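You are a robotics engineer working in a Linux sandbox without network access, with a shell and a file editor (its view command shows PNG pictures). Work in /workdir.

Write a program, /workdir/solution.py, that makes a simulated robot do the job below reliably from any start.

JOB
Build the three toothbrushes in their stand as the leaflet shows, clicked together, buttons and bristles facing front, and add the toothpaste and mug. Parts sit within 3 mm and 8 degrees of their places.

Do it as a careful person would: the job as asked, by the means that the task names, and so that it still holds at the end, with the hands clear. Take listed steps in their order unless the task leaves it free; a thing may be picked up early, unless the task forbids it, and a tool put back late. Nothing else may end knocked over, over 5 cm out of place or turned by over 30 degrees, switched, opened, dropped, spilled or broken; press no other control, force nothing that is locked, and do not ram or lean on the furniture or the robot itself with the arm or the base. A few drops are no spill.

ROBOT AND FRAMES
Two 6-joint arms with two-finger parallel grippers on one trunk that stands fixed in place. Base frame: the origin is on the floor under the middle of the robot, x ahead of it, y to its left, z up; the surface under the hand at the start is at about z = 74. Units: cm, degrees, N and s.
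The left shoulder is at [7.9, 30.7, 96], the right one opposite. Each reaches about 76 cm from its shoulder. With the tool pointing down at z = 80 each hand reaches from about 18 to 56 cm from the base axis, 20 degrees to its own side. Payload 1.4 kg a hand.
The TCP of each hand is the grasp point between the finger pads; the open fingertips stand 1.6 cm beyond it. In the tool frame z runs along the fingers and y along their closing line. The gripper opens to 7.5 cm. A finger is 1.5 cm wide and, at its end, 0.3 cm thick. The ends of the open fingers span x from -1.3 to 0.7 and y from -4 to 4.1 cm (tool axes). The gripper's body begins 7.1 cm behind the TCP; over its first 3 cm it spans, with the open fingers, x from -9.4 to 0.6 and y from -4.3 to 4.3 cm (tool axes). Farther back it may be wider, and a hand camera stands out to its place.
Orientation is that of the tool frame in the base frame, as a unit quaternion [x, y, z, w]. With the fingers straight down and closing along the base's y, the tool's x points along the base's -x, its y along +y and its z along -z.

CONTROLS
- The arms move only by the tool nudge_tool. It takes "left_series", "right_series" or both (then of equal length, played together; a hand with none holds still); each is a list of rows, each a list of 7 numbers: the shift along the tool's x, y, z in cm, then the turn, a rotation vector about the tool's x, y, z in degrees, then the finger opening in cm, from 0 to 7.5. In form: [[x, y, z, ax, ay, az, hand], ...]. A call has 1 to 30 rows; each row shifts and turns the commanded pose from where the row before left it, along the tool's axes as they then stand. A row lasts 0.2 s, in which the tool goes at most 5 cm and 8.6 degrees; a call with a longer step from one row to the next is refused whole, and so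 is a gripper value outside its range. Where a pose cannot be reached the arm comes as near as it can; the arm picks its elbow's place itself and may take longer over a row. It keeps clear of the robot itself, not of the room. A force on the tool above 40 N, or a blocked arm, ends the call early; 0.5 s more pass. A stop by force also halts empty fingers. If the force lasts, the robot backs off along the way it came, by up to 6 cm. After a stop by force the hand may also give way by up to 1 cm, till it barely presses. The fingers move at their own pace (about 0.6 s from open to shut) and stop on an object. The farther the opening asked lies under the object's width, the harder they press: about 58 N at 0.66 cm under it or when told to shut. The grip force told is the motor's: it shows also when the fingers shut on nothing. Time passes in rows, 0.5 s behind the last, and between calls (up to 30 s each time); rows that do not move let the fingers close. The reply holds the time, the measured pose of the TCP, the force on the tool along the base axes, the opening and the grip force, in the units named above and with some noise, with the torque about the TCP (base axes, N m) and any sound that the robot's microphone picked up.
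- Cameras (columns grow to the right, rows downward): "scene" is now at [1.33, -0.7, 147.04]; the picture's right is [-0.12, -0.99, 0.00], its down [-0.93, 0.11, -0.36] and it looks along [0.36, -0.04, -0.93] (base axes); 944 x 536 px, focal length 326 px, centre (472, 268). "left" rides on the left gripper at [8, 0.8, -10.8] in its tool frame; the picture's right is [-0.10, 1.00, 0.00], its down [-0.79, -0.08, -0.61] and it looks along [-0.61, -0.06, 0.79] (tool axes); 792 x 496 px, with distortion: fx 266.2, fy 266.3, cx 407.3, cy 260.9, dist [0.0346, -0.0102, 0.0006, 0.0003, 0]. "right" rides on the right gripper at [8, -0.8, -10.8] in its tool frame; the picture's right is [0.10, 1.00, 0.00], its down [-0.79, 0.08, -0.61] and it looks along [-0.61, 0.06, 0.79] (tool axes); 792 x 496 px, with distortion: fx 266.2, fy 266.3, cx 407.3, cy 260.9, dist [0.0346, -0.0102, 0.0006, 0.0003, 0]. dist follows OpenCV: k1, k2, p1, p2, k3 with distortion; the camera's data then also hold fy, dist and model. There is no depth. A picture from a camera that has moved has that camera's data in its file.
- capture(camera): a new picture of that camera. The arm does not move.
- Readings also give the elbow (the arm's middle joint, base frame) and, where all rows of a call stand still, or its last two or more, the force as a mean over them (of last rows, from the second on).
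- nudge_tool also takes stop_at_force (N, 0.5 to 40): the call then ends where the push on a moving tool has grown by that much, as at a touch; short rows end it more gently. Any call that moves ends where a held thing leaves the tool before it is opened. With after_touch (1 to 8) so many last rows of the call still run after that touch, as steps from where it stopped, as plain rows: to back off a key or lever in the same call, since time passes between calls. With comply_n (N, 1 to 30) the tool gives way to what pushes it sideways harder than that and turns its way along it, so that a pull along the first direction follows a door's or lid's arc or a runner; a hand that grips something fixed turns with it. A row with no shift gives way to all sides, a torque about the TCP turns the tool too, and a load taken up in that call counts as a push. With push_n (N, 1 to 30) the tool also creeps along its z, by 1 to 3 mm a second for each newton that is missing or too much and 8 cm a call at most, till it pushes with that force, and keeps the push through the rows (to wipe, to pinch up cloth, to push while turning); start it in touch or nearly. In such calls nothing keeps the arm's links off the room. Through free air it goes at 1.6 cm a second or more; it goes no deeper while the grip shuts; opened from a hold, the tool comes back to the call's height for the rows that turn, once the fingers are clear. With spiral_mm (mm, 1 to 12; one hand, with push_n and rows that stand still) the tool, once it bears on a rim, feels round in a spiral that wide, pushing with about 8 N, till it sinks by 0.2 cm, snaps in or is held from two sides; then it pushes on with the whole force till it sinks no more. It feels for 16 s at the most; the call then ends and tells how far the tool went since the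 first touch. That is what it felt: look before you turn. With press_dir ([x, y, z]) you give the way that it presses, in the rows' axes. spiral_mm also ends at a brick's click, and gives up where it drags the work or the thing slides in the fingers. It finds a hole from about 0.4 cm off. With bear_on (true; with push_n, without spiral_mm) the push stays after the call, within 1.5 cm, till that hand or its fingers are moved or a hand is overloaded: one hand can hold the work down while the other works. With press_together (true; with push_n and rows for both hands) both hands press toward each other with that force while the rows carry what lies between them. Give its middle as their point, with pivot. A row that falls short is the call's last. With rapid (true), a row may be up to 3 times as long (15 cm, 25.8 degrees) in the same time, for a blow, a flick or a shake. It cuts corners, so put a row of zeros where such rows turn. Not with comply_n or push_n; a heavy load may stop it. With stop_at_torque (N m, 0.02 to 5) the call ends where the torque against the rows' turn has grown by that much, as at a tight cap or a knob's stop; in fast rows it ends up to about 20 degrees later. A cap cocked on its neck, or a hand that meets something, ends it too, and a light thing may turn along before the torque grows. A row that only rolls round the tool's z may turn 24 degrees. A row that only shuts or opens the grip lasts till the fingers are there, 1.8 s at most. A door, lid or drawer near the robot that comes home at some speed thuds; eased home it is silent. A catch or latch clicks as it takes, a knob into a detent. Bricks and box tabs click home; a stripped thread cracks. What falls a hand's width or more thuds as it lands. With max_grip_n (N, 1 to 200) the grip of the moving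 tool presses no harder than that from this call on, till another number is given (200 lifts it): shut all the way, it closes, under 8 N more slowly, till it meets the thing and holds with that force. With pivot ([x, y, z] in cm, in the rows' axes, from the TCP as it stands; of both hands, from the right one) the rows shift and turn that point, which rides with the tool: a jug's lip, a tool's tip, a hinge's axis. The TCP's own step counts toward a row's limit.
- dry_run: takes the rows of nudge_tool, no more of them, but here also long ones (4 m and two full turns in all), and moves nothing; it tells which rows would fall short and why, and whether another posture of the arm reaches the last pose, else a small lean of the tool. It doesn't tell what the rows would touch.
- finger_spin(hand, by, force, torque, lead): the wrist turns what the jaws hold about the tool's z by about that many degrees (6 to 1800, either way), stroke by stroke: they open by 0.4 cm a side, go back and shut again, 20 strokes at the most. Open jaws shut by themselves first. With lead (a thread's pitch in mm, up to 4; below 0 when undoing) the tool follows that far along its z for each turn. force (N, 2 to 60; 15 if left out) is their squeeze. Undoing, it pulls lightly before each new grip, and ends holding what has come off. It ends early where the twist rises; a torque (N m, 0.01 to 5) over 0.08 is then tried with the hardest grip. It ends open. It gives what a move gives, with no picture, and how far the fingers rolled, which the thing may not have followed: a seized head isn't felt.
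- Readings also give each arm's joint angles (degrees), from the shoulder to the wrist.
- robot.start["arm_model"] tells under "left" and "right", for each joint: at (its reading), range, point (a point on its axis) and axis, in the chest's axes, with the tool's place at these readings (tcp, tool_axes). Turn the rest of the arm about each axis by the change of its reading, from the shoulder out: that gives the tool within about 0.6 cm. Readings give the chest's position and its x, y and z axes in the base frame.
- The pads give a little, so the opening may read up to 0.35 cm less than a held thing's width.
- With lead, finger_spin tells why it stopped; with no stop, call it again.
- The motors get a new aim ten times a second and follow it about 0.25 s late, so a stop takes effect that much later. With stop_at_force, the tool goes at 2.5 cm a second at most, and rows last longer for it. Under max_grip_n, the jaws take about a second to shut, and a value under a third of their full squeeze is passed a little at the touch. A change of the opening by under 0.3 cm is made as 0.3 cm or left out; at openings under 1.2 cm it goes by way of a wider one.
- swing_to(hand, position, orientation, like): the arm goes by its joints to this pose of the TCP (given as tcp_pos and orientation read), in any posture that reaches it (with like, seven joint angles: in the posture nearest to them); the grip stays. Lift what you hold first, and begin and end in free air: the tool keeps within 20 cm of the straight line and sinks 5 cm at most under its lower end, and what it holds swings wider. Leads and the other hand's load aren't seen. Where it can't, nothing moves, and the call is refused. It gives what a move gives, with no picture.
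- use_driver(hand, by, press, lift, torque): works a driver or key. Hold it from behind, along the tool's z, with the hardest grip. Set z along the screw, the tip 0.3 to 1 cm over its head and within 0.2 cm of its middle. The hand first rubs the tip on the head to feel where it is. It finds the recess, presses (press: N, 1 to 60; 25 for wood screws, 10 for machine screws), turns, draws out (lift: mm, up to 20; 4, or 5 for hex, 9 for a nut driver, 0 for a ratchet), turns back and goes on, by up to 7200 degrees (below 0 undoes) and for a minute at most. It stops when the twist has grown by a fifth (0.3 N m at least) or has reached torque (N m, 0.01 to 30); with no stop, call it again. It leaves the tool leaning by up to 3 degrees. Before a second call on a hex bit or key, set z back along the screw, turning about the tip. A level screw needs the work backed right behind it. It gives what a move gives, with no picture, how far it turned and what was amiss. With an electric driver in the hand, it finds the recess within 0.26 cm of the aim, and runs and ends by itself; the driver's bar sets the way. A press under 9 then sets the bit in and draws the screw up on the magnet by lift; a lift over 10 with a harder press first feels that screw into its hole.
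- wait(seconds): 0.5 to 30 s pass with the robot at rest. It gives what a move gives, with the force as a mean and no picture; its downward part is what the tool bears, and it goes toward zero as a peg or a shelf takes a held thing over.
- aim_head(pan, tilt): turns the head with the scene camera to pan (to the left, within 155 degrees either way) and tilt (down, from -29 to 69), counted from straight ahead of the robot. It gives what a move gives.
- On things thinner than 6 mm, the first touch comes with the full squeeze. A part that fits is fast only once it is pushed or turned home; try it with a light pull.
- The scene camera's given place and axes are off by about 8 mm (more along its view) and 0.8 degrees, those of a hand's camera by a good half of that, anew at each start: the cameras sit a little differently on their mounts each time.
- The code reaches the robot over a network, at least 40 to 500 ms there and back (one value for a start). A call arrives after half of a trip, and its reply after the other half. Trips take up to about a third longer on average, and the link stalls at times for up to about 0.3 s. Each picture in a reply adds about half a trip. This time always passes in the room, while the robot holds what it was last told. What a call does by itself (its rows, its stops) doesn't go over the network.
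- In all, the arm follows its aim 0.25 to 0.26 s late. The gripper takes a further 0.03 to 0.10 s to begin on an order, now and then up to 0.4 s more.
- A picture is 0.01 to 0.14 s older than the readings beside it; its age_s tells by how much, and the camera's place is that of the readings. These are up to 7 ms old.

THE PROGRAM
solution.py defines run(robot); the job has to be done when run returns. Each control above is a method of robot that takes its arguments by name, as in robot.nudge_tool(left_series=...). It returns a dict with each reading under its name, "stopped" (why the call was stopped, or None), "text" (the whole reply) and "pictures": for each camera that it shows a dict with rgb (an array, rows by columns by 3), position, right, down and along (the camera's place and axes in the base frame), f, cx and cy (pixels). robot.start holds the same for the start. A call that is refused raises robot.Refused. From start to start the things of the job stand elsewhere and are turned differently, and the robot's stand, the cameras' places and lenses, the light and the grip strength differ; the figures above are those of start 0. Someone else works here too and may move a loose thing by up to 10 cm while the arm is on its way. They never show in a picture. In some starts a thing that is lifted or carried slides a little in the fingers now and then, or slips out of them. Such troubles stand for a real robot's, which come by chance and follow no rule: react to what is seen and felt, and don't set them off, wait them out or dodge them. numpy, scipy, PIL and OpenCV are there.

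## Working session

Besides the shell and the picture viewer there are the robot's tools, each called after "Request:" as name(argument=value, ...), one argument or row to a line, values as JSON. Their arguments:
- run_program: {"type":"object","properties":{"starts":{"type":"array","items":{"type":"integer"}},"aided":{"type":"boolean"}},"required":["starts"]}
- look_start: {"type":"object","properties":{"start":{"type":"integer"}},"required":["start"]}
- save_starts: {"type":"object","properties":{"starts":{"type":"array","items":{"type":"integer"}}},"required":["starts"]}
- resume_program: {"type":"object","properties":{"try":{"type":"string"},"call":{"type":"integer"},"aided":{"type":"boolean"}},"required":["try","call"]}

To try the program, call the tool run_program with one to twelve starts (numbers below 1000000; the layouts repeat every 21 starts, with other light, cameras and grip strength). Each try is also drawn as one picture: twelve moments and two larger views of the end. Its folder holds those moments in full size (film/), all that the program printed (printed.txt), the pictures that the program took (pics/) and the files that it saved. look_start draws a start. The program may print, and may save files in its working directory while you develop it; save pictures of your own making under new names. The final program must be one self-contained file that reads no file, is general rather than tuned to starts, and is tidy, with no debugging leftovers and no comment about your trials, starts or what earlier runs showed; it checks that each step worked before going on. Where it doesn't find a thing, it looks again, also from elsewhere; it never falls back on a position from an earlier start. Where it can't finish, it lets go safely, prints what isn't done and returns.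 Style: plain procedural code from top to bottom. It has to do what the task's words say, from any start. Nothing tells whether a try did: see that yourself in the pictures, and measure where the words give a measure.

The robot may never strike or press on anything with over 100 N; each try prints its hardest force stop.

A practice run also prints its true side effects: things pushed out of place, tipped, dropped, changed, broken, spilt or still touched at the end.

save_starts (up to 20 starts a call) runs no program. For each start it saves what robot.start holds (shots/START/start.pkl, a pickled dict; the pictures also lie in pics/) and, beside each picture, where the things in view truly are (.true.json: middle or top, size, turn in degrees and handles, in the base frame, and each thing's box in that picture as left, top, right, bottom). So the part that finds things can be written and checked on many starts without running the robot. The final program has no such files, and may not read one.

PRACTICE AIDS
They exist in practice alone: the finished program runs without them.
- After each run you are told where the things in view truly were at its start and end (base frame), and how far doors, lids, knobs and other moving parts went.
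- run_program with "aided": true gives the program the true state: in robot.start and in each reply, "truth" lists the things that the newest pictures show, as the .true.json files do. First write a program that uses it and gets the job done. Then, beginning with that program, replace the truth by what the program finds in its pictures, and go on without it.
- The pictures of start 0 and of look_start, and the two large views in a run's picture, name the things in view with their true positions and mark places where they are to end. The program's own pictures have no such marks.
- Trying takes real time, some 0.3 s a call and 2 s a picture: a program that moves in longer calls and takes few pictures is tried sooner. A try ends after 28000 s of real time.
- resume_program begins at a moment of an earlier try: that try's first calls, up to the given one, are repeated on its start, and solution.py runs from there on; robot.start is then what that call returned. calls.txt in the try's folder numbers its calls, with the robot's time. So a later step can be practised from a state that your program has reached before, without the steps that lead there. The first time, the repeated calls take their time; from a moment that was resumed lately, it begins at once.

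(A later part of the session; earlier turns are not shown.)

View /workdir/dev/a.png

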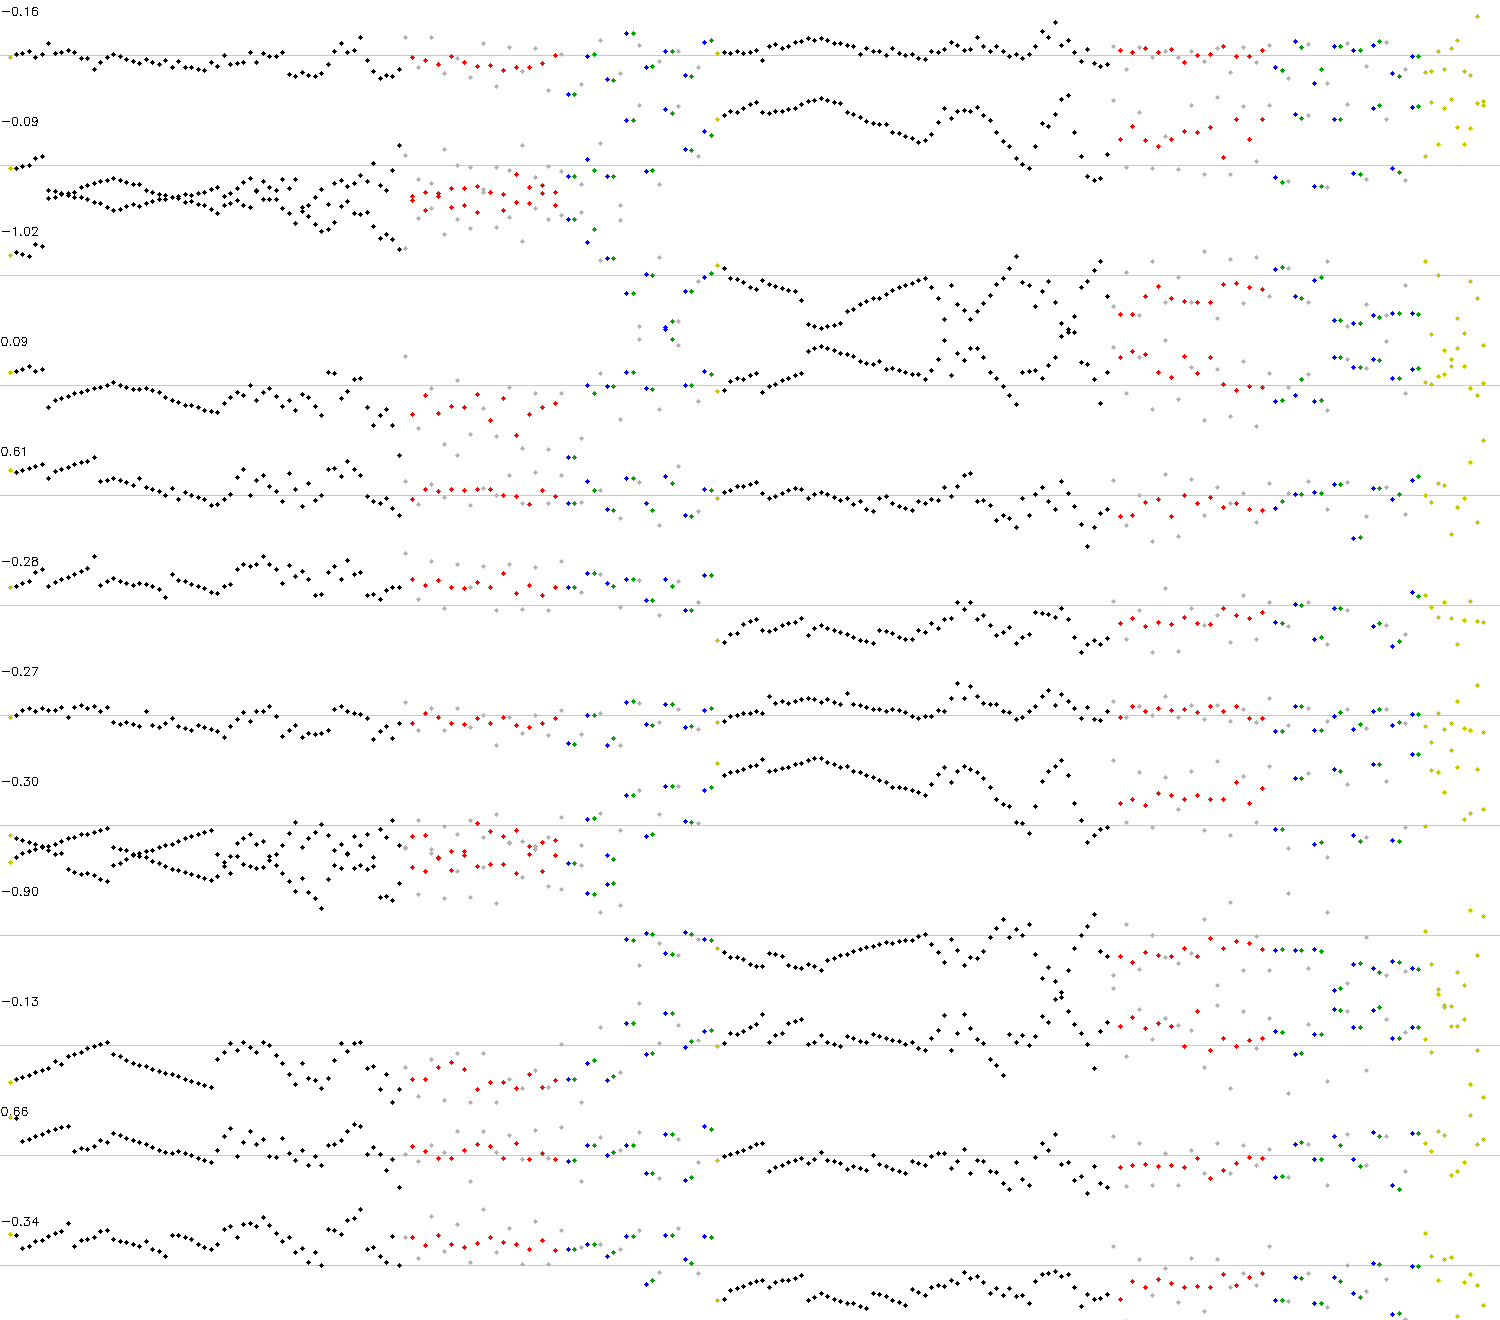

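```bash
cd /workdir; ls; ls dev; ls runs; wc -l dev/*.py; cat dev/k.py
```

```text
dev
pics
runs
shots
solution.py
start0
__pycache__
a.png
b.png
cal.py
dump.py
ex.py
fits.pkl
k.py
kin.py
m.py
mont.py
mont0.png
mont18.png
mont9.png
p
p6
t1.py
t10.py
t2.py
t3.py
t4.py
t5.py
t6.py
t7.py
t8.py
t9.py
v.py
x10.pkl
002_start1
004_start0
005_start10
005_start15
005_start4
006_start10
007_start10
008_start14
008_start33
008_start57
009_start14
009_start57
   31 dev/cal.py
    3 dev/dump.py
   35 dev/ex.py
   59 dev/k.py
   22 dev/kin.py
   15 dev/m.py
   16 dev/mont.py
    9 dev/t1.py
   24 dev/t10.py
   15 dev/t2.py
   46 dev/t3.py
   18 dev/t4.py
   32 dev/t5.py
   35 dev/t6.py
    4 dev/t7.py
   19 dev/t8.py
   15 dev/t9.py
   34 dev/v.py
  432 total
import numpy as np
from scipy.spatial.transform import Rotation as Rot
np.set_printoptions(precision=3,suppress=True,linewidth=220)
BASE={'left':np.array([6.,30,96]),'right':np.array([6.,-30,96])}
DOWN=np.diag([-1.,1,-1]);WRIST=np.array([-4.4,0,-16.63])
UP,FORE,BEND=26.4,np.hypot(24.5,6),np.degrees(np.arctan2(6,24.5))
def rx(a):
    c,s=np.cos(np.radians(a)),np.sin(np.radians(a));return np.array([[1,0,0],[0,c,-s],[0,s,c]])
def ry(a):
    c,s=np.cos(np.radians(a)),np.sin(np.radians(a));return np.array([[c,0,s],[0,1,0],[-s,0,c]])
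def rz(a):
    c,s=np.cos(np.radians(a)),np.sin(np.radians(a));return np.array([[c,-s,0],[s,c,0],[0,0,1]])
def ori(yaw,pitch): return rz(yaw)@ry(-pitch)@DOWN
def fk(h,q):
    A=rz(q[0]);B=A@ry(q[1]);C=B@ry(q[2]-90);D=C@ry(q[3]-90)
    W=BASE[h]+A@[2,0,0]+B@[0,0,UP]+C@[24.5,0,6]+D@[0,0,-7.4]
    R=D@rx(q[4])@rz(q[5])@DOWN
    return W-R@WRIST,R
def ik(h,p,R,margin=2.0):
    W=np.array(p)+R@WRIST-BASE[h]
    az=np.degrees(np.arctan2(W[1],W[0]));L=rz(-az)@R@DOWN
    z=-L[:,2];al=np.arctan2(z[0],-z[2]);ph=np.degrees(np.arcsin(z[1]))
    M=rx(-ph)@ry(np.degrees(al))@L;ro=np.degrees(np.arctan2(M[1,0],M[0,0]))
    r=np.hypot(W[0],W[1])-2-7.4*np.sin(al);zz=W[2]+7.4*np.cos(al);d=np.hypot(r,zz)
    c=(d*d-UP*UP-FORE*FORE)/(2*UP*FORE)
    if abs(c)>1: return None
    b=np.arccos(c);q2=np.degrees(np.arctan2(r,zz)-np.arctan2(FORE*np.sin(b),UP+FORE*np.cos(b)))
    q4=np.degrees(b)+BEND;q5=180-np.degrees(al)-q2-q4
    if abs(q5)>88-margin or abs(ro)>118-margin or abs(ph)>88-margin or q4<BEND+5*margin or q4>170 or q2>118-margin: return None
    return np.array([az,q2,q4,q5,ph,ro])
def joints(h,r):
    j=r[h+'_joint angles'];s=1 if h=='left' else -1
    return np.array([-s*j[0],j[1],j[3],j[4],s*(j[5]-90),s*j[6]])
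def pose(h,r): return np.array(r[h+'_tcp_pos']),Rot.from_quat(r[h+'_orientation']).as_matrix()
def rows_between(poses,g):
    rows=[]
    for (p0,R0),(p1,R1) in zip(poses[:-1],poses[1:]):
        rows.append([float(x) for x in (*(R0.T@(p1-p0)),*Rot.from_matrix(R0.T@R1).as_rotvec(degrees=True),g)])
    return rows
def jpath(h,q0,q1,step=4.0,ang=7.5):
    n=1
    while True:
        P=[fk(h,q0+(q1-q0)*i/n) for i in range(n+1)]
        rr=np.array(rows_between(P,0))
        if np.linalg.norm(rr[:,:3],axis=1).max()<step and np.linalg.norm(rr[:,3:6],axis=1).max()<ang: return P
        n+=1
if __name__=='__main__':
    import pickle
    d=pickle.load(open('/workdir/shots/1/start.pkl','rb'))
    for h in BASE:
        q=joints(h,d);print(q,fk(h,q)[0],pose(h,d)[0],ik(h,*pose(h,d)))
    for z in (78,86,95):
        print('z',z)
        for pitch in (-45,-30,-15,0,15,30,45,60,75,90):
            row=[]
            for yaw in (0,20,40,60,80,100,120,140,160):
                ok=[r for r in np.arange(10,85,0.5) if ik('left',[6+r,30,z],ori(yaw,pitch)) is not None]
                row.append(f'{min(ok):4.0f}-{max(ok):4.1f}' if ok else '    -    ')
            print(f'{pitch:4d}',' '.join(row))
```

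```bash
cd /workdir; cat dev/v.py; cat dev/t3.py; cat dev/cal.py; cat dev/ex.py; cat dev/m.py; cat dev/dump.py
```

```text
import cv2,pickle
from k import *
class Cam:
    def __init__(s,pic):
        s.p=np.array(pic['position'],float);M=np.array([pic['right'],pic['down'],pic['along']]).T
        u,_,vt=np.linalg.svd(M);s.R=u@vt
        s.f=np.array([pic['f'],pic.get('fy',pic['f'])]);s.c=np.array([pic['cx'],pic['cy']]);s.d=np.array(pic.get('dist',np.zeros(5)));s.rgb=pic['rgb']
    def local(s,X):
        x=X[...,:2]/np.maximum(X[...,2:],1e-3);r=np.minimum((x*x).sum(-1,keepdims=True),3.6);k1,k2,p1,p2,_=s.d
        xy=x[...,:1]*x[...,1:]
        return s.c+s.f*(x*(1+k1*r+k2*r*r)+np.concatenate([2*p1*xy+p2*(r+2*x[...,:1]**2),p1*(r+2*x[...,1:]**2)+2*p2*xy],-1))
    def px(s,X): return s.local((np.asarray(X)-s.p)@s.R)
    def ray(s,u):
        u=np.asarray(u,float);x=(u-s.c)/s.f
        for _ in range(8): x=x+(u-s.local(np.concatenate([x,np.ones_like(x[...,:1])],-1)))/s.f
        return np.concatenate([x,np.ones_like(x[...,:1])],-1)@s.R.T
    def hit(s,u,z):
        d=s.ray(u);return s.p+d*((z-s.p[2])/d[...,2:])
def sample(img,u):
    u=np.asarray(u,np.float32);sh=u.shape[:-1];m=u.reshape(-1,2)
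    from scipy.ndimage import map_coordinates
    return np.stack([map_coordinates(img[...,k],[m[:,1],m[:,0]],order=1,mode='nearest') for k in range(img.shape[2])],-1).reshape(*sh,-1)
def edges(img,u,n,reach,want):
    """want: (N,3) colour direction of the change along n"""
    s=np.arange(-reach-2.5,reach+2.51,0.5);t=n[:,::-1]*[1,-1]
    g=u[:,None]+s[None,:,None]*n[:,None]
    prof=sum(sample(img,g+k*t[:,None]) for k in(-0.8,0,0.8))/3
    d=np.einsum('nsc,nc->ns',prof[:,2:]-prof[:,:-2],want);s=s[1:-1]
    sc=d*np.exp(-0.5*(s/(reach+1))**2);sc[:,:4]=-1e9;sc[:,-4:]=-1e9
    i=sc.argmax(1);k=np.arange(len(u))[:,None];w=i[:,None]+np.arange(-4,5)
    pk=d[k[:,0],i];v=np.maximum(d[k,w]-0.3*pk[:,None],0)+1e-9
    off=(v*s[w]).sum(1)/v.sum(1)
    ok=(pk>6)&(d[k,w].max(1)<=pk*1.05)
    return off,pk,ok
from v import *
from scipy.optimize import least_squares
import sys
G0=dict(L=17,W=4.25,x0=-13.5,x1=-7.2,x2=-0.9,x3=5.4,x4=12.5,y0=.4,y3=.4,y4=0,r0=1.25,r3=1.65,r4=2.86,tw=1.4,ty=-2.2,H=2.8,bias=0.)
GREY=np.ones(3)/3**.5
TAB={0:np.array([-.8,-.35,-.25]),1:np.array([-.5,-.8,-.15]),2:np.array([0,-.6,-.8])}
def model(G):
    P=[];N=[];Wn=[];K=[]
    def line(a,b,n,want,k,m):
        p=np.linspace(a,b,m+2)[1:-1];P.append(p);N.append(np.tile(n,(m,1)));Wn.append(np.tile(want/np.linalg.norm(want),(m,1)));K.extend([k]*m)
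    L,W,H=G['L'],G['W'],G['H']
    line([-L,W,H],[L,W,H],[0,1,0],-GREY,0,60);line([-L,-W,H],[L,-W,H],[0,-1,0],-GREY,1,60)
    line([L,-W,H],[L,W,H],[1,0,0],-GREY,2,16);line([-L,-W,H],[-L,W,H],[-1,0,0],-GREY,3,16)
    for i in range(5):
        x=G[f'x{i}'];j=0 if i<3 else i;y=G[f'y{j}'];r=G[f'r{j}'];a=np.linspace(0,2*np.pi,25 if i<4 else 41)[:-1]
        n=np.stack([np.cos(a),np.sin(a),0*a],1);P.append([x,y,H]+r*n);N.append(-n);Wn.append(np.tile(-GREY,(len(a),1)));K.extend([4+i]*len(a))
        if i<3:
            w=G['tw'];ty=G['ty']
            line([x-w,ty,H],[x+w,ty,H],[0,-1,0],TAB[i],9,7);line([x-w,-W,H],[x-w,ty,H],[1,0,0],TAB[i],9,6);line([x+w,-W,H],[x+w,ty,H],[-1,0,0],TAB[i],9,6)
    return np.concatenate(P),np.concatenate(N).astype(float),np.concatenate(Wn),np.array(K)
def proj(c,x,P): return c.local(P@Rot.from_rotvec(x[:3]).as_matrix().T+x[3:])
def fit(c,x,G,reaches=(24,16,10,6,4,2.5,2)):
    P,N,Wn,K=model(G);img=c.rgb.astype(np.float32);dark=cv2.dilate((cv2.GaussianBlur(img,(0,0),1.5).max(2)<0).astype(np.uint8),np.ones((5,5)))
    T=np.cross(N,[0,0,1]);x0=x.copy()
    for reach in reaches:
        u=proj(c,x,P);t=proj(c,x,P+0.01*T)-u;n=t[:,::-1]*[1,-1];n/=np.linalg.norm(n,axis=1,keepdims=True)+1e-12
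        n*=np.sign(((proj(c,x,P+0.01*N)-u)*n).sum(1))[:,None]
        vis=(u[:,0]>4)&(u[:,0]<787)&(u[:,1]>4)&(u[:,1]<225+np.abs(u[:,0]-400)*1.0)&(u[:,1]<400)&((P@Rot.from_rotvec(x[:3]).as_matrix().T+x[3:])[:,2]>2)
        vis&=~((K==1)&(np.abs(P[:,:1]-[-13.5,-7.2,-.9]).min(1)<1.7))
        off,pk,ok=edges(img,u,n,reach,Wn);ok&=vis;tgt=u+off[:,None]*n
        f=lambda y:np.r_[((proj(c,y,P[ok])-tgt[ok])*n[ok]).sum(1),(y-x0)*np.r_[[3]*3,[.1]*3]]
        r=least_squares(f,x,loss='cauchy',f_scale=max(reach/5,0.3));x=r.x
    res=r.fun[:-6];good=np.abs(res)<0.7;idx=np.where(ok)[0][good]
    return x,idx,tgt[idx],n[idx],good.sum()/max(vis.sum(),1),np.sqrt(np.mean(res[good]**2))
if __name__=='__main__':
  out=[]
  for s,(sx,sy,yaw) in {4:(47.1,-2.4,90),10:(51,0,-90),15:(46,10,-90)}.items():
    L=pickle.load(open(f'/workdir/runs/005_start{s}/log.pkl','rb'))
    for e in L[1:]:
        c=Cam(e['pic']);x=np.r_[Rot.from_matrix(c.R.T@rz(yaw)).as_rotvec(),c.R.T@([sx,sy,74]-c.p)]
        best=max((fit(c,x,G0,rr) for rr in((24,16,10,6,4,2.5,2),(12,12,8,6,4,2.5,2),(36,30,24,16,10,6,4,2.5,2))),key=lambda a:len(a[1]))
        x,idx,tgt,n,frac,rms=best
        c.rgb=None
        out.append(dict(s=s,h=e['cam'],c=c,x=x,idx=idx,tgt=tgt,n=n,frac=frac,rms=rms,read=e['read'],stand=(sx,sy,yaw)))
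    print(s,np.array([o['frac'] for o in out if o['s']==s]).round(2),np.median([o['rms'] for o in out if o['s']==s]))
  pickle.dump(out,open('fits.pkl','wb'))
from t3 import *
def true_pose(h,q,x):
    p,R=fk(h,q+x[:6]);Rb=Rot.from_rotvec([x[12],x[13],0],degrees=True).as_matrix()
    return BASE[h]+Rb@(p-BASE[h])+[0,0,x[14]],Rb@R
def getq(h,rd):
    p,R=pose(h,rd);q=ik(h,p,R,0);return joints(h,rd) if q is None else q
def campose(h,q,x,c):
    p,R=fk(h,q);mp=R.T@(c.p-p);mR=R.T@c.R;p,R=true_pose(h,q,x)
    return p+R@(mp+x[6:9]),R@Rot.from_rotvec(x[9:12],degrees=True).as_matrix()@mR
def calib(s,h):
    O=[o for o in pickle.load(open('/workdir/dev/fits.pkl','rb')) if o['frac']>0.8 and len(o['idx'])>150 and (o['s'],o['h'])==(s,h)];P=model(G0)[0]
    for o in O:
        o['q']=getq(h,o['read']);f=lambda x:((proj(o['c'],x,P[o['idx']])-o['tgt'])*o['n']).sum(1)
        J=np.stack([(f(o['x']+1e-5*e)-f(o['x']))/1e-5 for e in np.eye(6)],1)
        C=np.linalg.inv(J.T@J)*0.6**2+np.diag([np.radians(.05)**2]*3+[.03**2]*3);o['W']=np.linalg.cholesky(np.linalg.inv(C)).T
    def res(x):
        rr=[]
        for o in O:
            sx,sy,yaw=o['stand'];cp,cR=campose(h,o['q'],x,o['c'])
            y=np.r_[Rot.from_matrix(cR.T@rz(yaw)).as_rotvec(),cR.T@(np.array([sx,sy,74])-cp)]
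            if y[:3]@o['x'][:3]<0: y[:3]*=1-2*np.pi/np.linalg.norm(y[:3])
            rr.append(o['W']@(y-o['x']))
        return np.r_[np.ravel(rr),x[:6]/5,x[6:12]/.5,x[12:]/1]
    return least_squares(res,np.zeros(15),loss='soft_l1').x
def rect(c,o,ex,ez,xr,zr,ppc):
    X,Z=np.meshgrid(np.arange(xr[0],xr[1],1/ppc),np.arange(zr[1],zr[0],-1/ppc))
    im=cv2.remap(c.rgb[:,:,::-1],c.px(o+X[...,None]*ex+Z[...,None]*ez).astype(np.float32),None,cv2.INTER_CUBIC)
    g=im.copy()
    for x in range(int(np.ceil(xr[0])),int(xr[1])+1): cv2.line(g,(int((x-xr[0])*ppc),0),(int((x-xr[0])*ppc),9999),(255,0,0));cv2.putText(im,str(x),(int((x-xr[0])*ppc)+2,12),0,.4,(0,0,255))
    for z in range(int(np.ceil(zr[0])),int(zr[1])+1): cv2.line(g,(0,int((zr[1]-z)*ppc)),(9999,int((zr[1]-z)*ppc)),(255,0,0));cv2.putText(im,str(z),(0,int((zr[1]-z)*ppc)-2),0,.4,(0,0,255))
    return cv2.addWeighted(im,.7,g,.3,0)
from cal import *
class Ex:
    def __init__(s,robot,X):
        s.r=robot;s.last=robot.start;s.X=X;s.log=[];s.G={h:robot.start[h+'_grip_width'] for h in BASE};s.G={h:min(7.5,max(0,v)) for h,v in s.G.items()}
    def tp(s,h): return true_pose(h,getq(h,s.last),s.X[h])
    def inv(s,h,p,R):
        p=np.array(p,float);pc,Rc=p.copy(),R.copy()
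        for _ in range(6):
            q=ik(h,pc,Rc,0.5);assert q is not None,(h,p);pt,Rt=true_pose(h,q,s.X[h]);pc=pc+p-pt;Rc=R@Rt.T@Rc
        return q
    def nud(s,h,rows,tag='',**kw):
        for i in range(0,len(rows),30): s.last=s.r.nudge_tool(**{h+'_series':rows[i:i+30]},**kw)
        r=s.last;extra=[l for l in r['text'].split('\n') if not l.startswith(('t:','left_','right_','chest','head','left joints','right joints'))]
        if tag or extra: print(f"{r['t']:.1f}",tag,h,s.tp(h)[0].round(2),'F',r[h+'_wrist_force'],'g',r[h+'_grip_width'],r[h+'_grip_force'],r['stopped'],extra)
        return r
    def go(s,h,q,g=None):
        if g is not None: s.G[h]=g
        s.nud(h,rows_between(jpath(h,getq(h,s.last),q),s.G[h]))
    def to(s,h,p,yaw,pitch,g=None,it=0):
        q=s.inv(h,p,ori(yaw,pitch));s.go(h,q,g)
        for _ in range(it): s.go(h,q)
    def line(s,h,d,step=1.0,tag='',**kw):
        R=s.tp(h)[1];n=int(np.ceil(np.linalg.norm(d)/step));v=R.T@d/n
        return s.nud(h,[[*map(float,v),0,0,0,s.G[h]]]*n,tag,**kw)
    def grip(s,h,g,tag='grip',**kw):
        s.G[h]=g;return s.nud(h,[[0,0,0,0,0,0,g]]*5,tag,**kw)
    def push(s,h,n,tag='push',rows=10,**kw):
        return s.nud(h,[[0,0,0,0,0,0,s.G[h]]]*rows,tag,push_n=n,press_dir=[float(x) for x in s.tp(h)[1].T@[0,0,-1]],**kw)
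    def cap(s,c,tag,near=None):
        r=s.r.capture(camera=c);p=dict(r['pictures'][c])
        s.log.append(dict(cam=c,tag=tag,pic=p,read={k:v for k,v in s.last.items() if k not in('pictures','truth')},truth=r.get('truth')))
        if near is not None:
            for t in r['truth']:
                if np.hypot(*(np.array(t['centre'][:2])-near[:2]))<3: print('     ',len(s.log)-1,tag,t['name'],t['centre'],t['yaw'],t['tilt'],t['foot_top_z'])
    def save(s): pickle.dump(s.log,open('log.pkl','wb'))
import sys,cv2,numpy as np
# usage: m.py out cols scale files...
out,cols,sc=sys.argv[1],int(sys.argv[2]),float(sys.argv[3])
ims=[]
for f in sys.argv[4:]:
    crop=None
    if ':' in f: f,c=f.split(':');crop=[int(x) for x in c.split(',')]
    im=cv2.imread(f)
    if crop: im=im[crop[1]:crop[3],crop[0]:crop[2]]
    im=cv2.resize(im,None,fx=sc,fy=sc,interpolation=cv2.INTER_CUBIC if sc>1 else cv2.INTER_AREA)
    cv2.putText(im,f.split('/')[-1][:-4],(4,14),0,0.5,(0,0,255),1);ims.append(im)
H=max(i.shape[0] for i in ims);W=max(i.shape[1] for i in ims)
ims=[np.pad(i,((0,H-i.shape[0]),(0,W-i.shape[1]),(0,0))) for i in ims]
while len(ims)%cols: ims.append(np.zeros_like(ims[0]))
cv2.imwrite(out,np.vstack([np.hstack(ims[i:i+cols]) for i in range(0,len(ims),cols)]))
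import sys,pickle,cv2,os,shutil
L=pickle.load(open(f'/workdir/runs/{sys.argv[1]}/log.pkl','rb'));shutil.rmtree('/workdir/dev/p',ignore_errors=True);os.makedirs('/workdir/dev/p')
for i,e in enumerate(L): cv2.imwrite(f"/workdir/dev/p/{i:02d}_{e['tag'].replace(' ','_')}.png",e['pic']['rgb'][:,:,::-1])
```

View /workdir/start0/pics/000_scene.png

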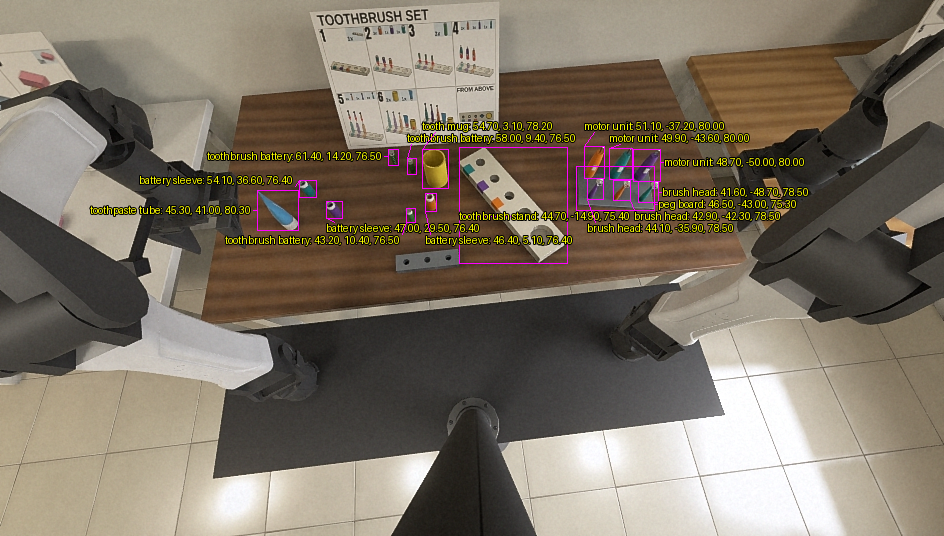

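```bash
cd /workdir; python3 - <<'E'
import json,glob
for s in range(21):
    T={}
    f=f'shots/{s}/pics/000_scene.true.json'
    d=json.load(open(f))
    if s==0: print(type(d), (d if isinstance(d,list) else list(d.items()))[:2])
    L=d if isinstance(d,list) else d.get('things',d)
    short={'toothbrush stand':'ST','peg board':'PB','battery sleeve':'s','toothbrush battery':'b','tooth mug':'M','toothpaste tube':'T','cell block':'CB'}
    o=[]
    for t in L:
        n=t['name']
        if n in('motor unit','brush head'): continue
        k=short.get(n,n)
        o.append(f"{k}({t['centre'][0]:.0f},{t['centre'][1]:.0f}"+(f",{t['yaw']:.0f}" if k in('ST','PB','T') else '')+')')
    print(s,' '.join(o))
E
ls runs/007_start10 runs/006_start10; ls dev/p | head -80
```

```text
<class 'dict'> [('time_s', 0.0), ('things', [{'name': 'toothbrush stand', 'centre': [44.7, -14.9, 75.4], 'size': [34.0, 8.5, 2.8], 'yaw': -151.0, 'tilt': 0, 'foot_top_z': [74.0, 76.8], 'box': [459, 147, 567, 263]}, {'name': 'battery sleeve', 'centre': [54.1, 36.6, 76.4], 'size': [2.4, 2.4, 4.8], 'yaw': 113.0, 'tilt': 0, 'foot_top_z': [74.0, 78.8], 'box': [299, 180, 316, 197]}, {'name': 'toothbrush battery', 'centre': [58.0, 9.4, 76.5], 'size': [1.4, 1.4, 5.0], 'yaw': 178.0, 'tilt': 0, 'foot_top_z': [74.0, 79.0], 'box': [407, 158, 416, 174]}, {'name': 'battery sleeve', 'centre': [47.0, 29.5, 76.4], 'size': [2.4, 2.4, 4.8], 'yaw': 59.0, 'tilt': 0, 'foot_top_z': [74.0, 78.8], 'box': [326, 201, 342, 218]}, {'name': 'toothbrush battery', 'centre': [61.4, 14.2, 76.5], 'size': [1.4, 1.4, 5.0], 'yaw': -67.0, 'tilt': 0, 'foot_top_z': [74.0, 79.0], 'box': [388, 149, 398, 165]}, {'name': 'battery sleeve', 'centre': [46.4, 5.1, 76.4], 'size': [2.4, 2.4, 4.8], 'yaw': -149.0, 'tilt': 0, 'foot_top_z': [74.0, 78.8], 'box':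 [425, 193, 436, 211]}, {'name': 'toothbrush battery', 'centre': [43.2, 10.4, 76.5], 'size': [1.4, 1.4, 5.0], 'yaw': 29.0, 'tilt': 0, 'foot_top_z': [74.0, 79.0], 'box': [406, 208, 415, 222]}, {'name': 'toothpaste tube', 'centre': [45.3, 41.0, 80.3], 'size': [4.8, 3.2, 12.6], 'yaw': 30.0, 'tilt': 0, 'foot_top_z': [74.0, 86.6], 'box': [257, 190, 298, 230]}, {'name': 'tooth mug', 'centre': [54.7, 3.1, 78.2], 'size': [5.6, 5.6, 8.5], 'yaw': -157.0, 'tilt': 0, 'foot_top_z': [74.0, 82.5], 'box': [422, 149, 448, 188]}, {'name': 'motor unit', 'centre': [49.9, -43.6, 80.0], 'size': [2.5, 2.5, 10.4], 'yaw': -101.0, 'tilt': 0, 'foot_top_z': [74.8, 85.2], 'box': [609, 148, 632, 179]}, {'name': 'brush head', 'centre': [41.6, -48.7, 78.5], 'size': [1.4, 1.8, 7.5], 'yaw': -101.0, 'tilt': 0, 'foot_top_z': [74.8, 82.3], 'box': [638, 181, 658, 202]}, {'name': 'motor unit', 'centre': [48.7, -50.0, 80.0], 'size': [2.5, 2.5, 10.4], 'yaw': -101.0, 'tilt': 0, 'foot_top_z': [74.8, 85.2], 'box': [633, 149, 660, 181]}, {'name': 'brush head', 'centre': [44.1, -35.9, 78.5], 'size': [1.4, 1.8, 7.5], 'yaw': -101.0, 'tilt': 0, 'foot_top_z': [74.8, 82.3], 'box': [587, 178, 603, 199]}, {'name': 'motor unit', 'centre': [51.1, -37.2, 80.0], 'size': [2.5, 2.5, 10.4], 'yaw': -101.0, 'tilt': 0, 'foot_top_z': [74.8, 85.2], 'box': [584, 146, 604, 178]}, {'name': 'brush head', 'centre': [42.9, -42.3, 78.5], 'size': [1.4, 1.8, 7.5], 'yaw': -101.0, 'tilt': 0, 'foot_top_z': [74.8, 82.3], 'box': [613, 180, 630, 200]}, {'name': 'peg board', 'centre': [46.5, -43.0, 75.3], 'size': [19.0, 12.0, 2.6], 'yaw': -101.0, 'tilt': 0, 'foot_top_z': [74.0, 76.6], 'box': [576, 166, 654, 210]}])]
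0 ST(45,-15,-151) s(54,37) b(58,9) s(47,30) b(61,14) s(46,5) b(43,10) T(45,41,30) M(55,3) PB(46,-43,-101)
1 ST(47,1,-103) s(36,22) b(34,1) s(34,39) b(52,27) s(50,52) b(54,21) T(58,28,-147) M(57,36) PB(41,-30,-87)
2 ST(67,-4,-102) s(41,-1) b(55,-2) s(50,28) b(48,22) s(47,5) b(53,7) T(39,36,-140) M(60,20) CB(41,12)
3 ST(47,-2,-83) s(61,13) b(26,12) s(50,41) b(31,25) s(57,29) b(56,6) T(36,43,-147) M(47,25) CB(31,12)
4 ST(47,-2,90) s(24,2) b(50,46) s(55,-1) b(32,-17) s(31,26) b(37,11) T(56,34,47) M(50,22) CB(31,12)
5 ST(50,1,-88) s(60,-1) b(30,-11) s(36,27) b(42,8) s(42,13) b(53,36) T(71,22,-45) M(44,27) CB(36,12)
6 ST(62,-10,61) s(56,11) b(47,10) s(58,18) b(37,21) s(49,26) b(45,-6) T(61,34,-32) M(66,16) PB(48,-41,-56)
7 ST(42,-4,-169) s(52,29) b(44,17) s(62,41) b(26,34) s(47,7) b(31,6) T(45,48,-6) M(41,23) PB(33,-30,-94)
8 ST(51,10,-88) s(61,19) b(51,49) s(39,9) b(68,38) s(37,44) b(61,2) T(52,33,-63) M(61,34) CB(41,22)
9 ST(45,1,-130) s(56,31) b(34,33) s(42,22) b(29,28) s(40,28) b(27,-9) T(40,38,-112) M(50,31) PB(30,-31,-99)
10 ST(51,0,-90) s(45,37) b(63,-6) s(49,43) b(43,7) s(51,26) b(60,-22) T(66,30,174) M(63,10) PB(46,-37,-72)
11 ST(47,4,102) s(64,32) b(72,23) s(36,35) b(69,19) s(40,44) b(36,14) T(43,30,-2) M(54,26) PB(46,-30,-99)
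12 ST(48,9,-97) s(59,44) b(42,50) s(45,43) b(33,6) s(28,38) b(35,1) T(38,34,32) M(46,34) CB(31,22)
13 ST(40,-0,180) s(43,52) b(30,35) s(65,29) b(22,7) s(48,45) b(35,42) T(41,20,-12) M(48,37) CB(26,22)
14 ST(48,11,-65) s(43,43) b(32,13) s(67,35) b(44,39) s(37,44) b(27,-6) T(51,50,166) M(53,39) CB(31,27)
15 ST(46,10,-90) s(63,56) b(37,13) s(48,44) b(35,8) s(38,50) b(37,3) T(49,35,153) M(54,22) CB(31,22)
16 ST(40,7,-87) s(21,21) b(31,-4) s(27,6) b(55,11) s(32,43) b(38,36) T(58,40,10) M(52,23) CB(26,22)
17 ST(62,-4,68) s(47,13) b(56,26) s(41,36) b(38,25) s(48,18) b(48,5) T(60,37,101) M(66,25) PB(45,-35,-112)
18 ST(43,-1,-100) s(40,20) b(28,33) s(58,21) b(58,12) s(68,31) b(27,1) T(56,-0,-107) M(40,27) PB(43,-32,-53)
19 ST(45,-4,-86) s(62,33) b(26,19) s(58,21) b(29,-5) s(54,0) b(23,7) T(35,26,83) M(48,29) CB(31,12)
20 ST(50,-6,-94) s(66,10) b(30,0) s(76,28) b(40,-14) s(46,37) b(31,-22) T(63,5,2) M(52,19) PB(50,-37,-113)
runs/006_start10:
calls.txt
film
film.png
log.pkl
pics
printed.txt
solution.py

runs/007_start10:
calls.txt
film
film.png
log.pkl
pics
printed.txt
solution.py
00_sleeve_pre.png
01_sleeve_at.png
02_sleeve_gripped.png
03_sleeve_lifted.png
04_sleeve_hover.png
05_sleeve_hover.png
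06_sleeve_touch.png
07_sleeve_touch.png
08_sleeve_spiral.png
09_sleeve_spiral.png
10_sleeve_done.png
11_batt_pre.png
12_batt_at.png
13_batt_gripped.png
14_batt_lifted.png
15_batt_hover.png
16_batt_hover.png
17_batt_touch.png
18_batt_touch.png
19_batt_spiral.png
20_batt_spiral.png
21_batt_done.png
22_motor_pre.png
23_motor_at.png
24_motor_gripped.png
25_motor_lifted.png
26_motor_hover.png
27_motor_hover.png
28_motor_touch.png
29_motor_touch.png
30_motor_spiral.png
31_motor_spiral.png
32_motor_done.png
33_head_pre.png
34_head_at.png
35_head_gripped.png
36_head_lifted.png
37_head_hover.png
38_head_hover.png
39_head_touch.png
40_head_touch.png
41_head_spiral.png
42_head_spiral.png
43_head_done.png
```

View /workdir/dev/mont0.png

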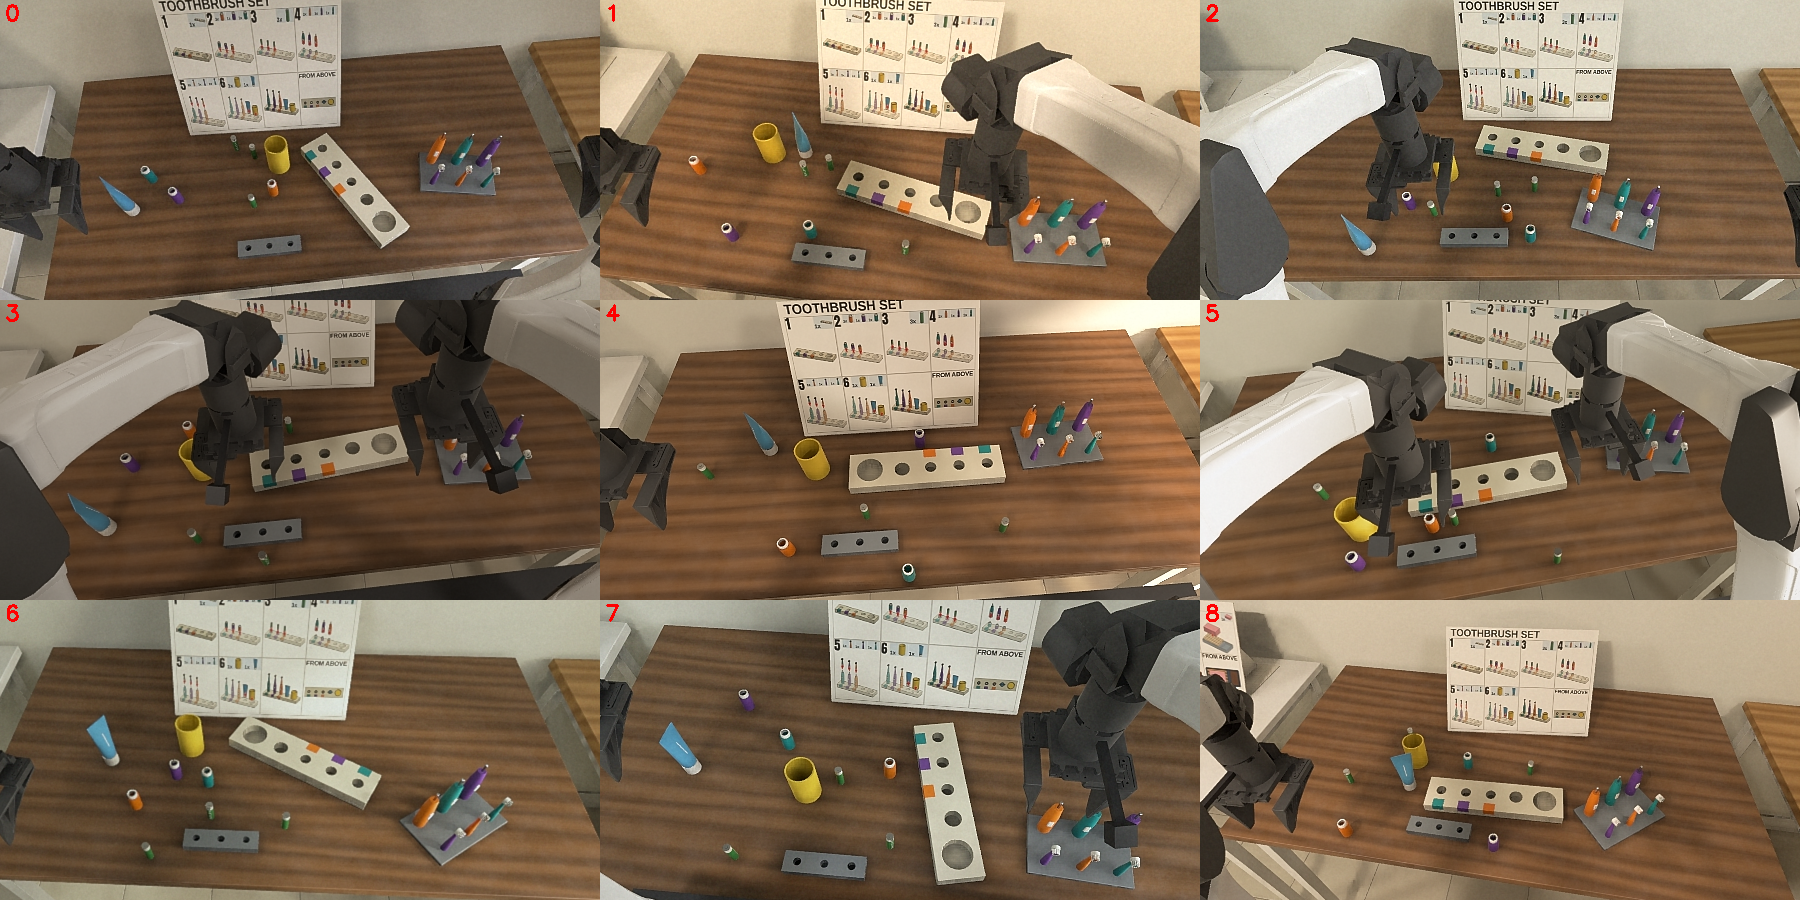

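```bash
cd /workdir/dev; python3 m.py a.png 3 0.8 p/00*.png p/01*.png p/03*.png p/04*.png p/05*.png p/15*.png p/16*.png p/22*.png p/26*.png p/27*.png p/37*.png p/38*.png
```

```text
(no output)
```

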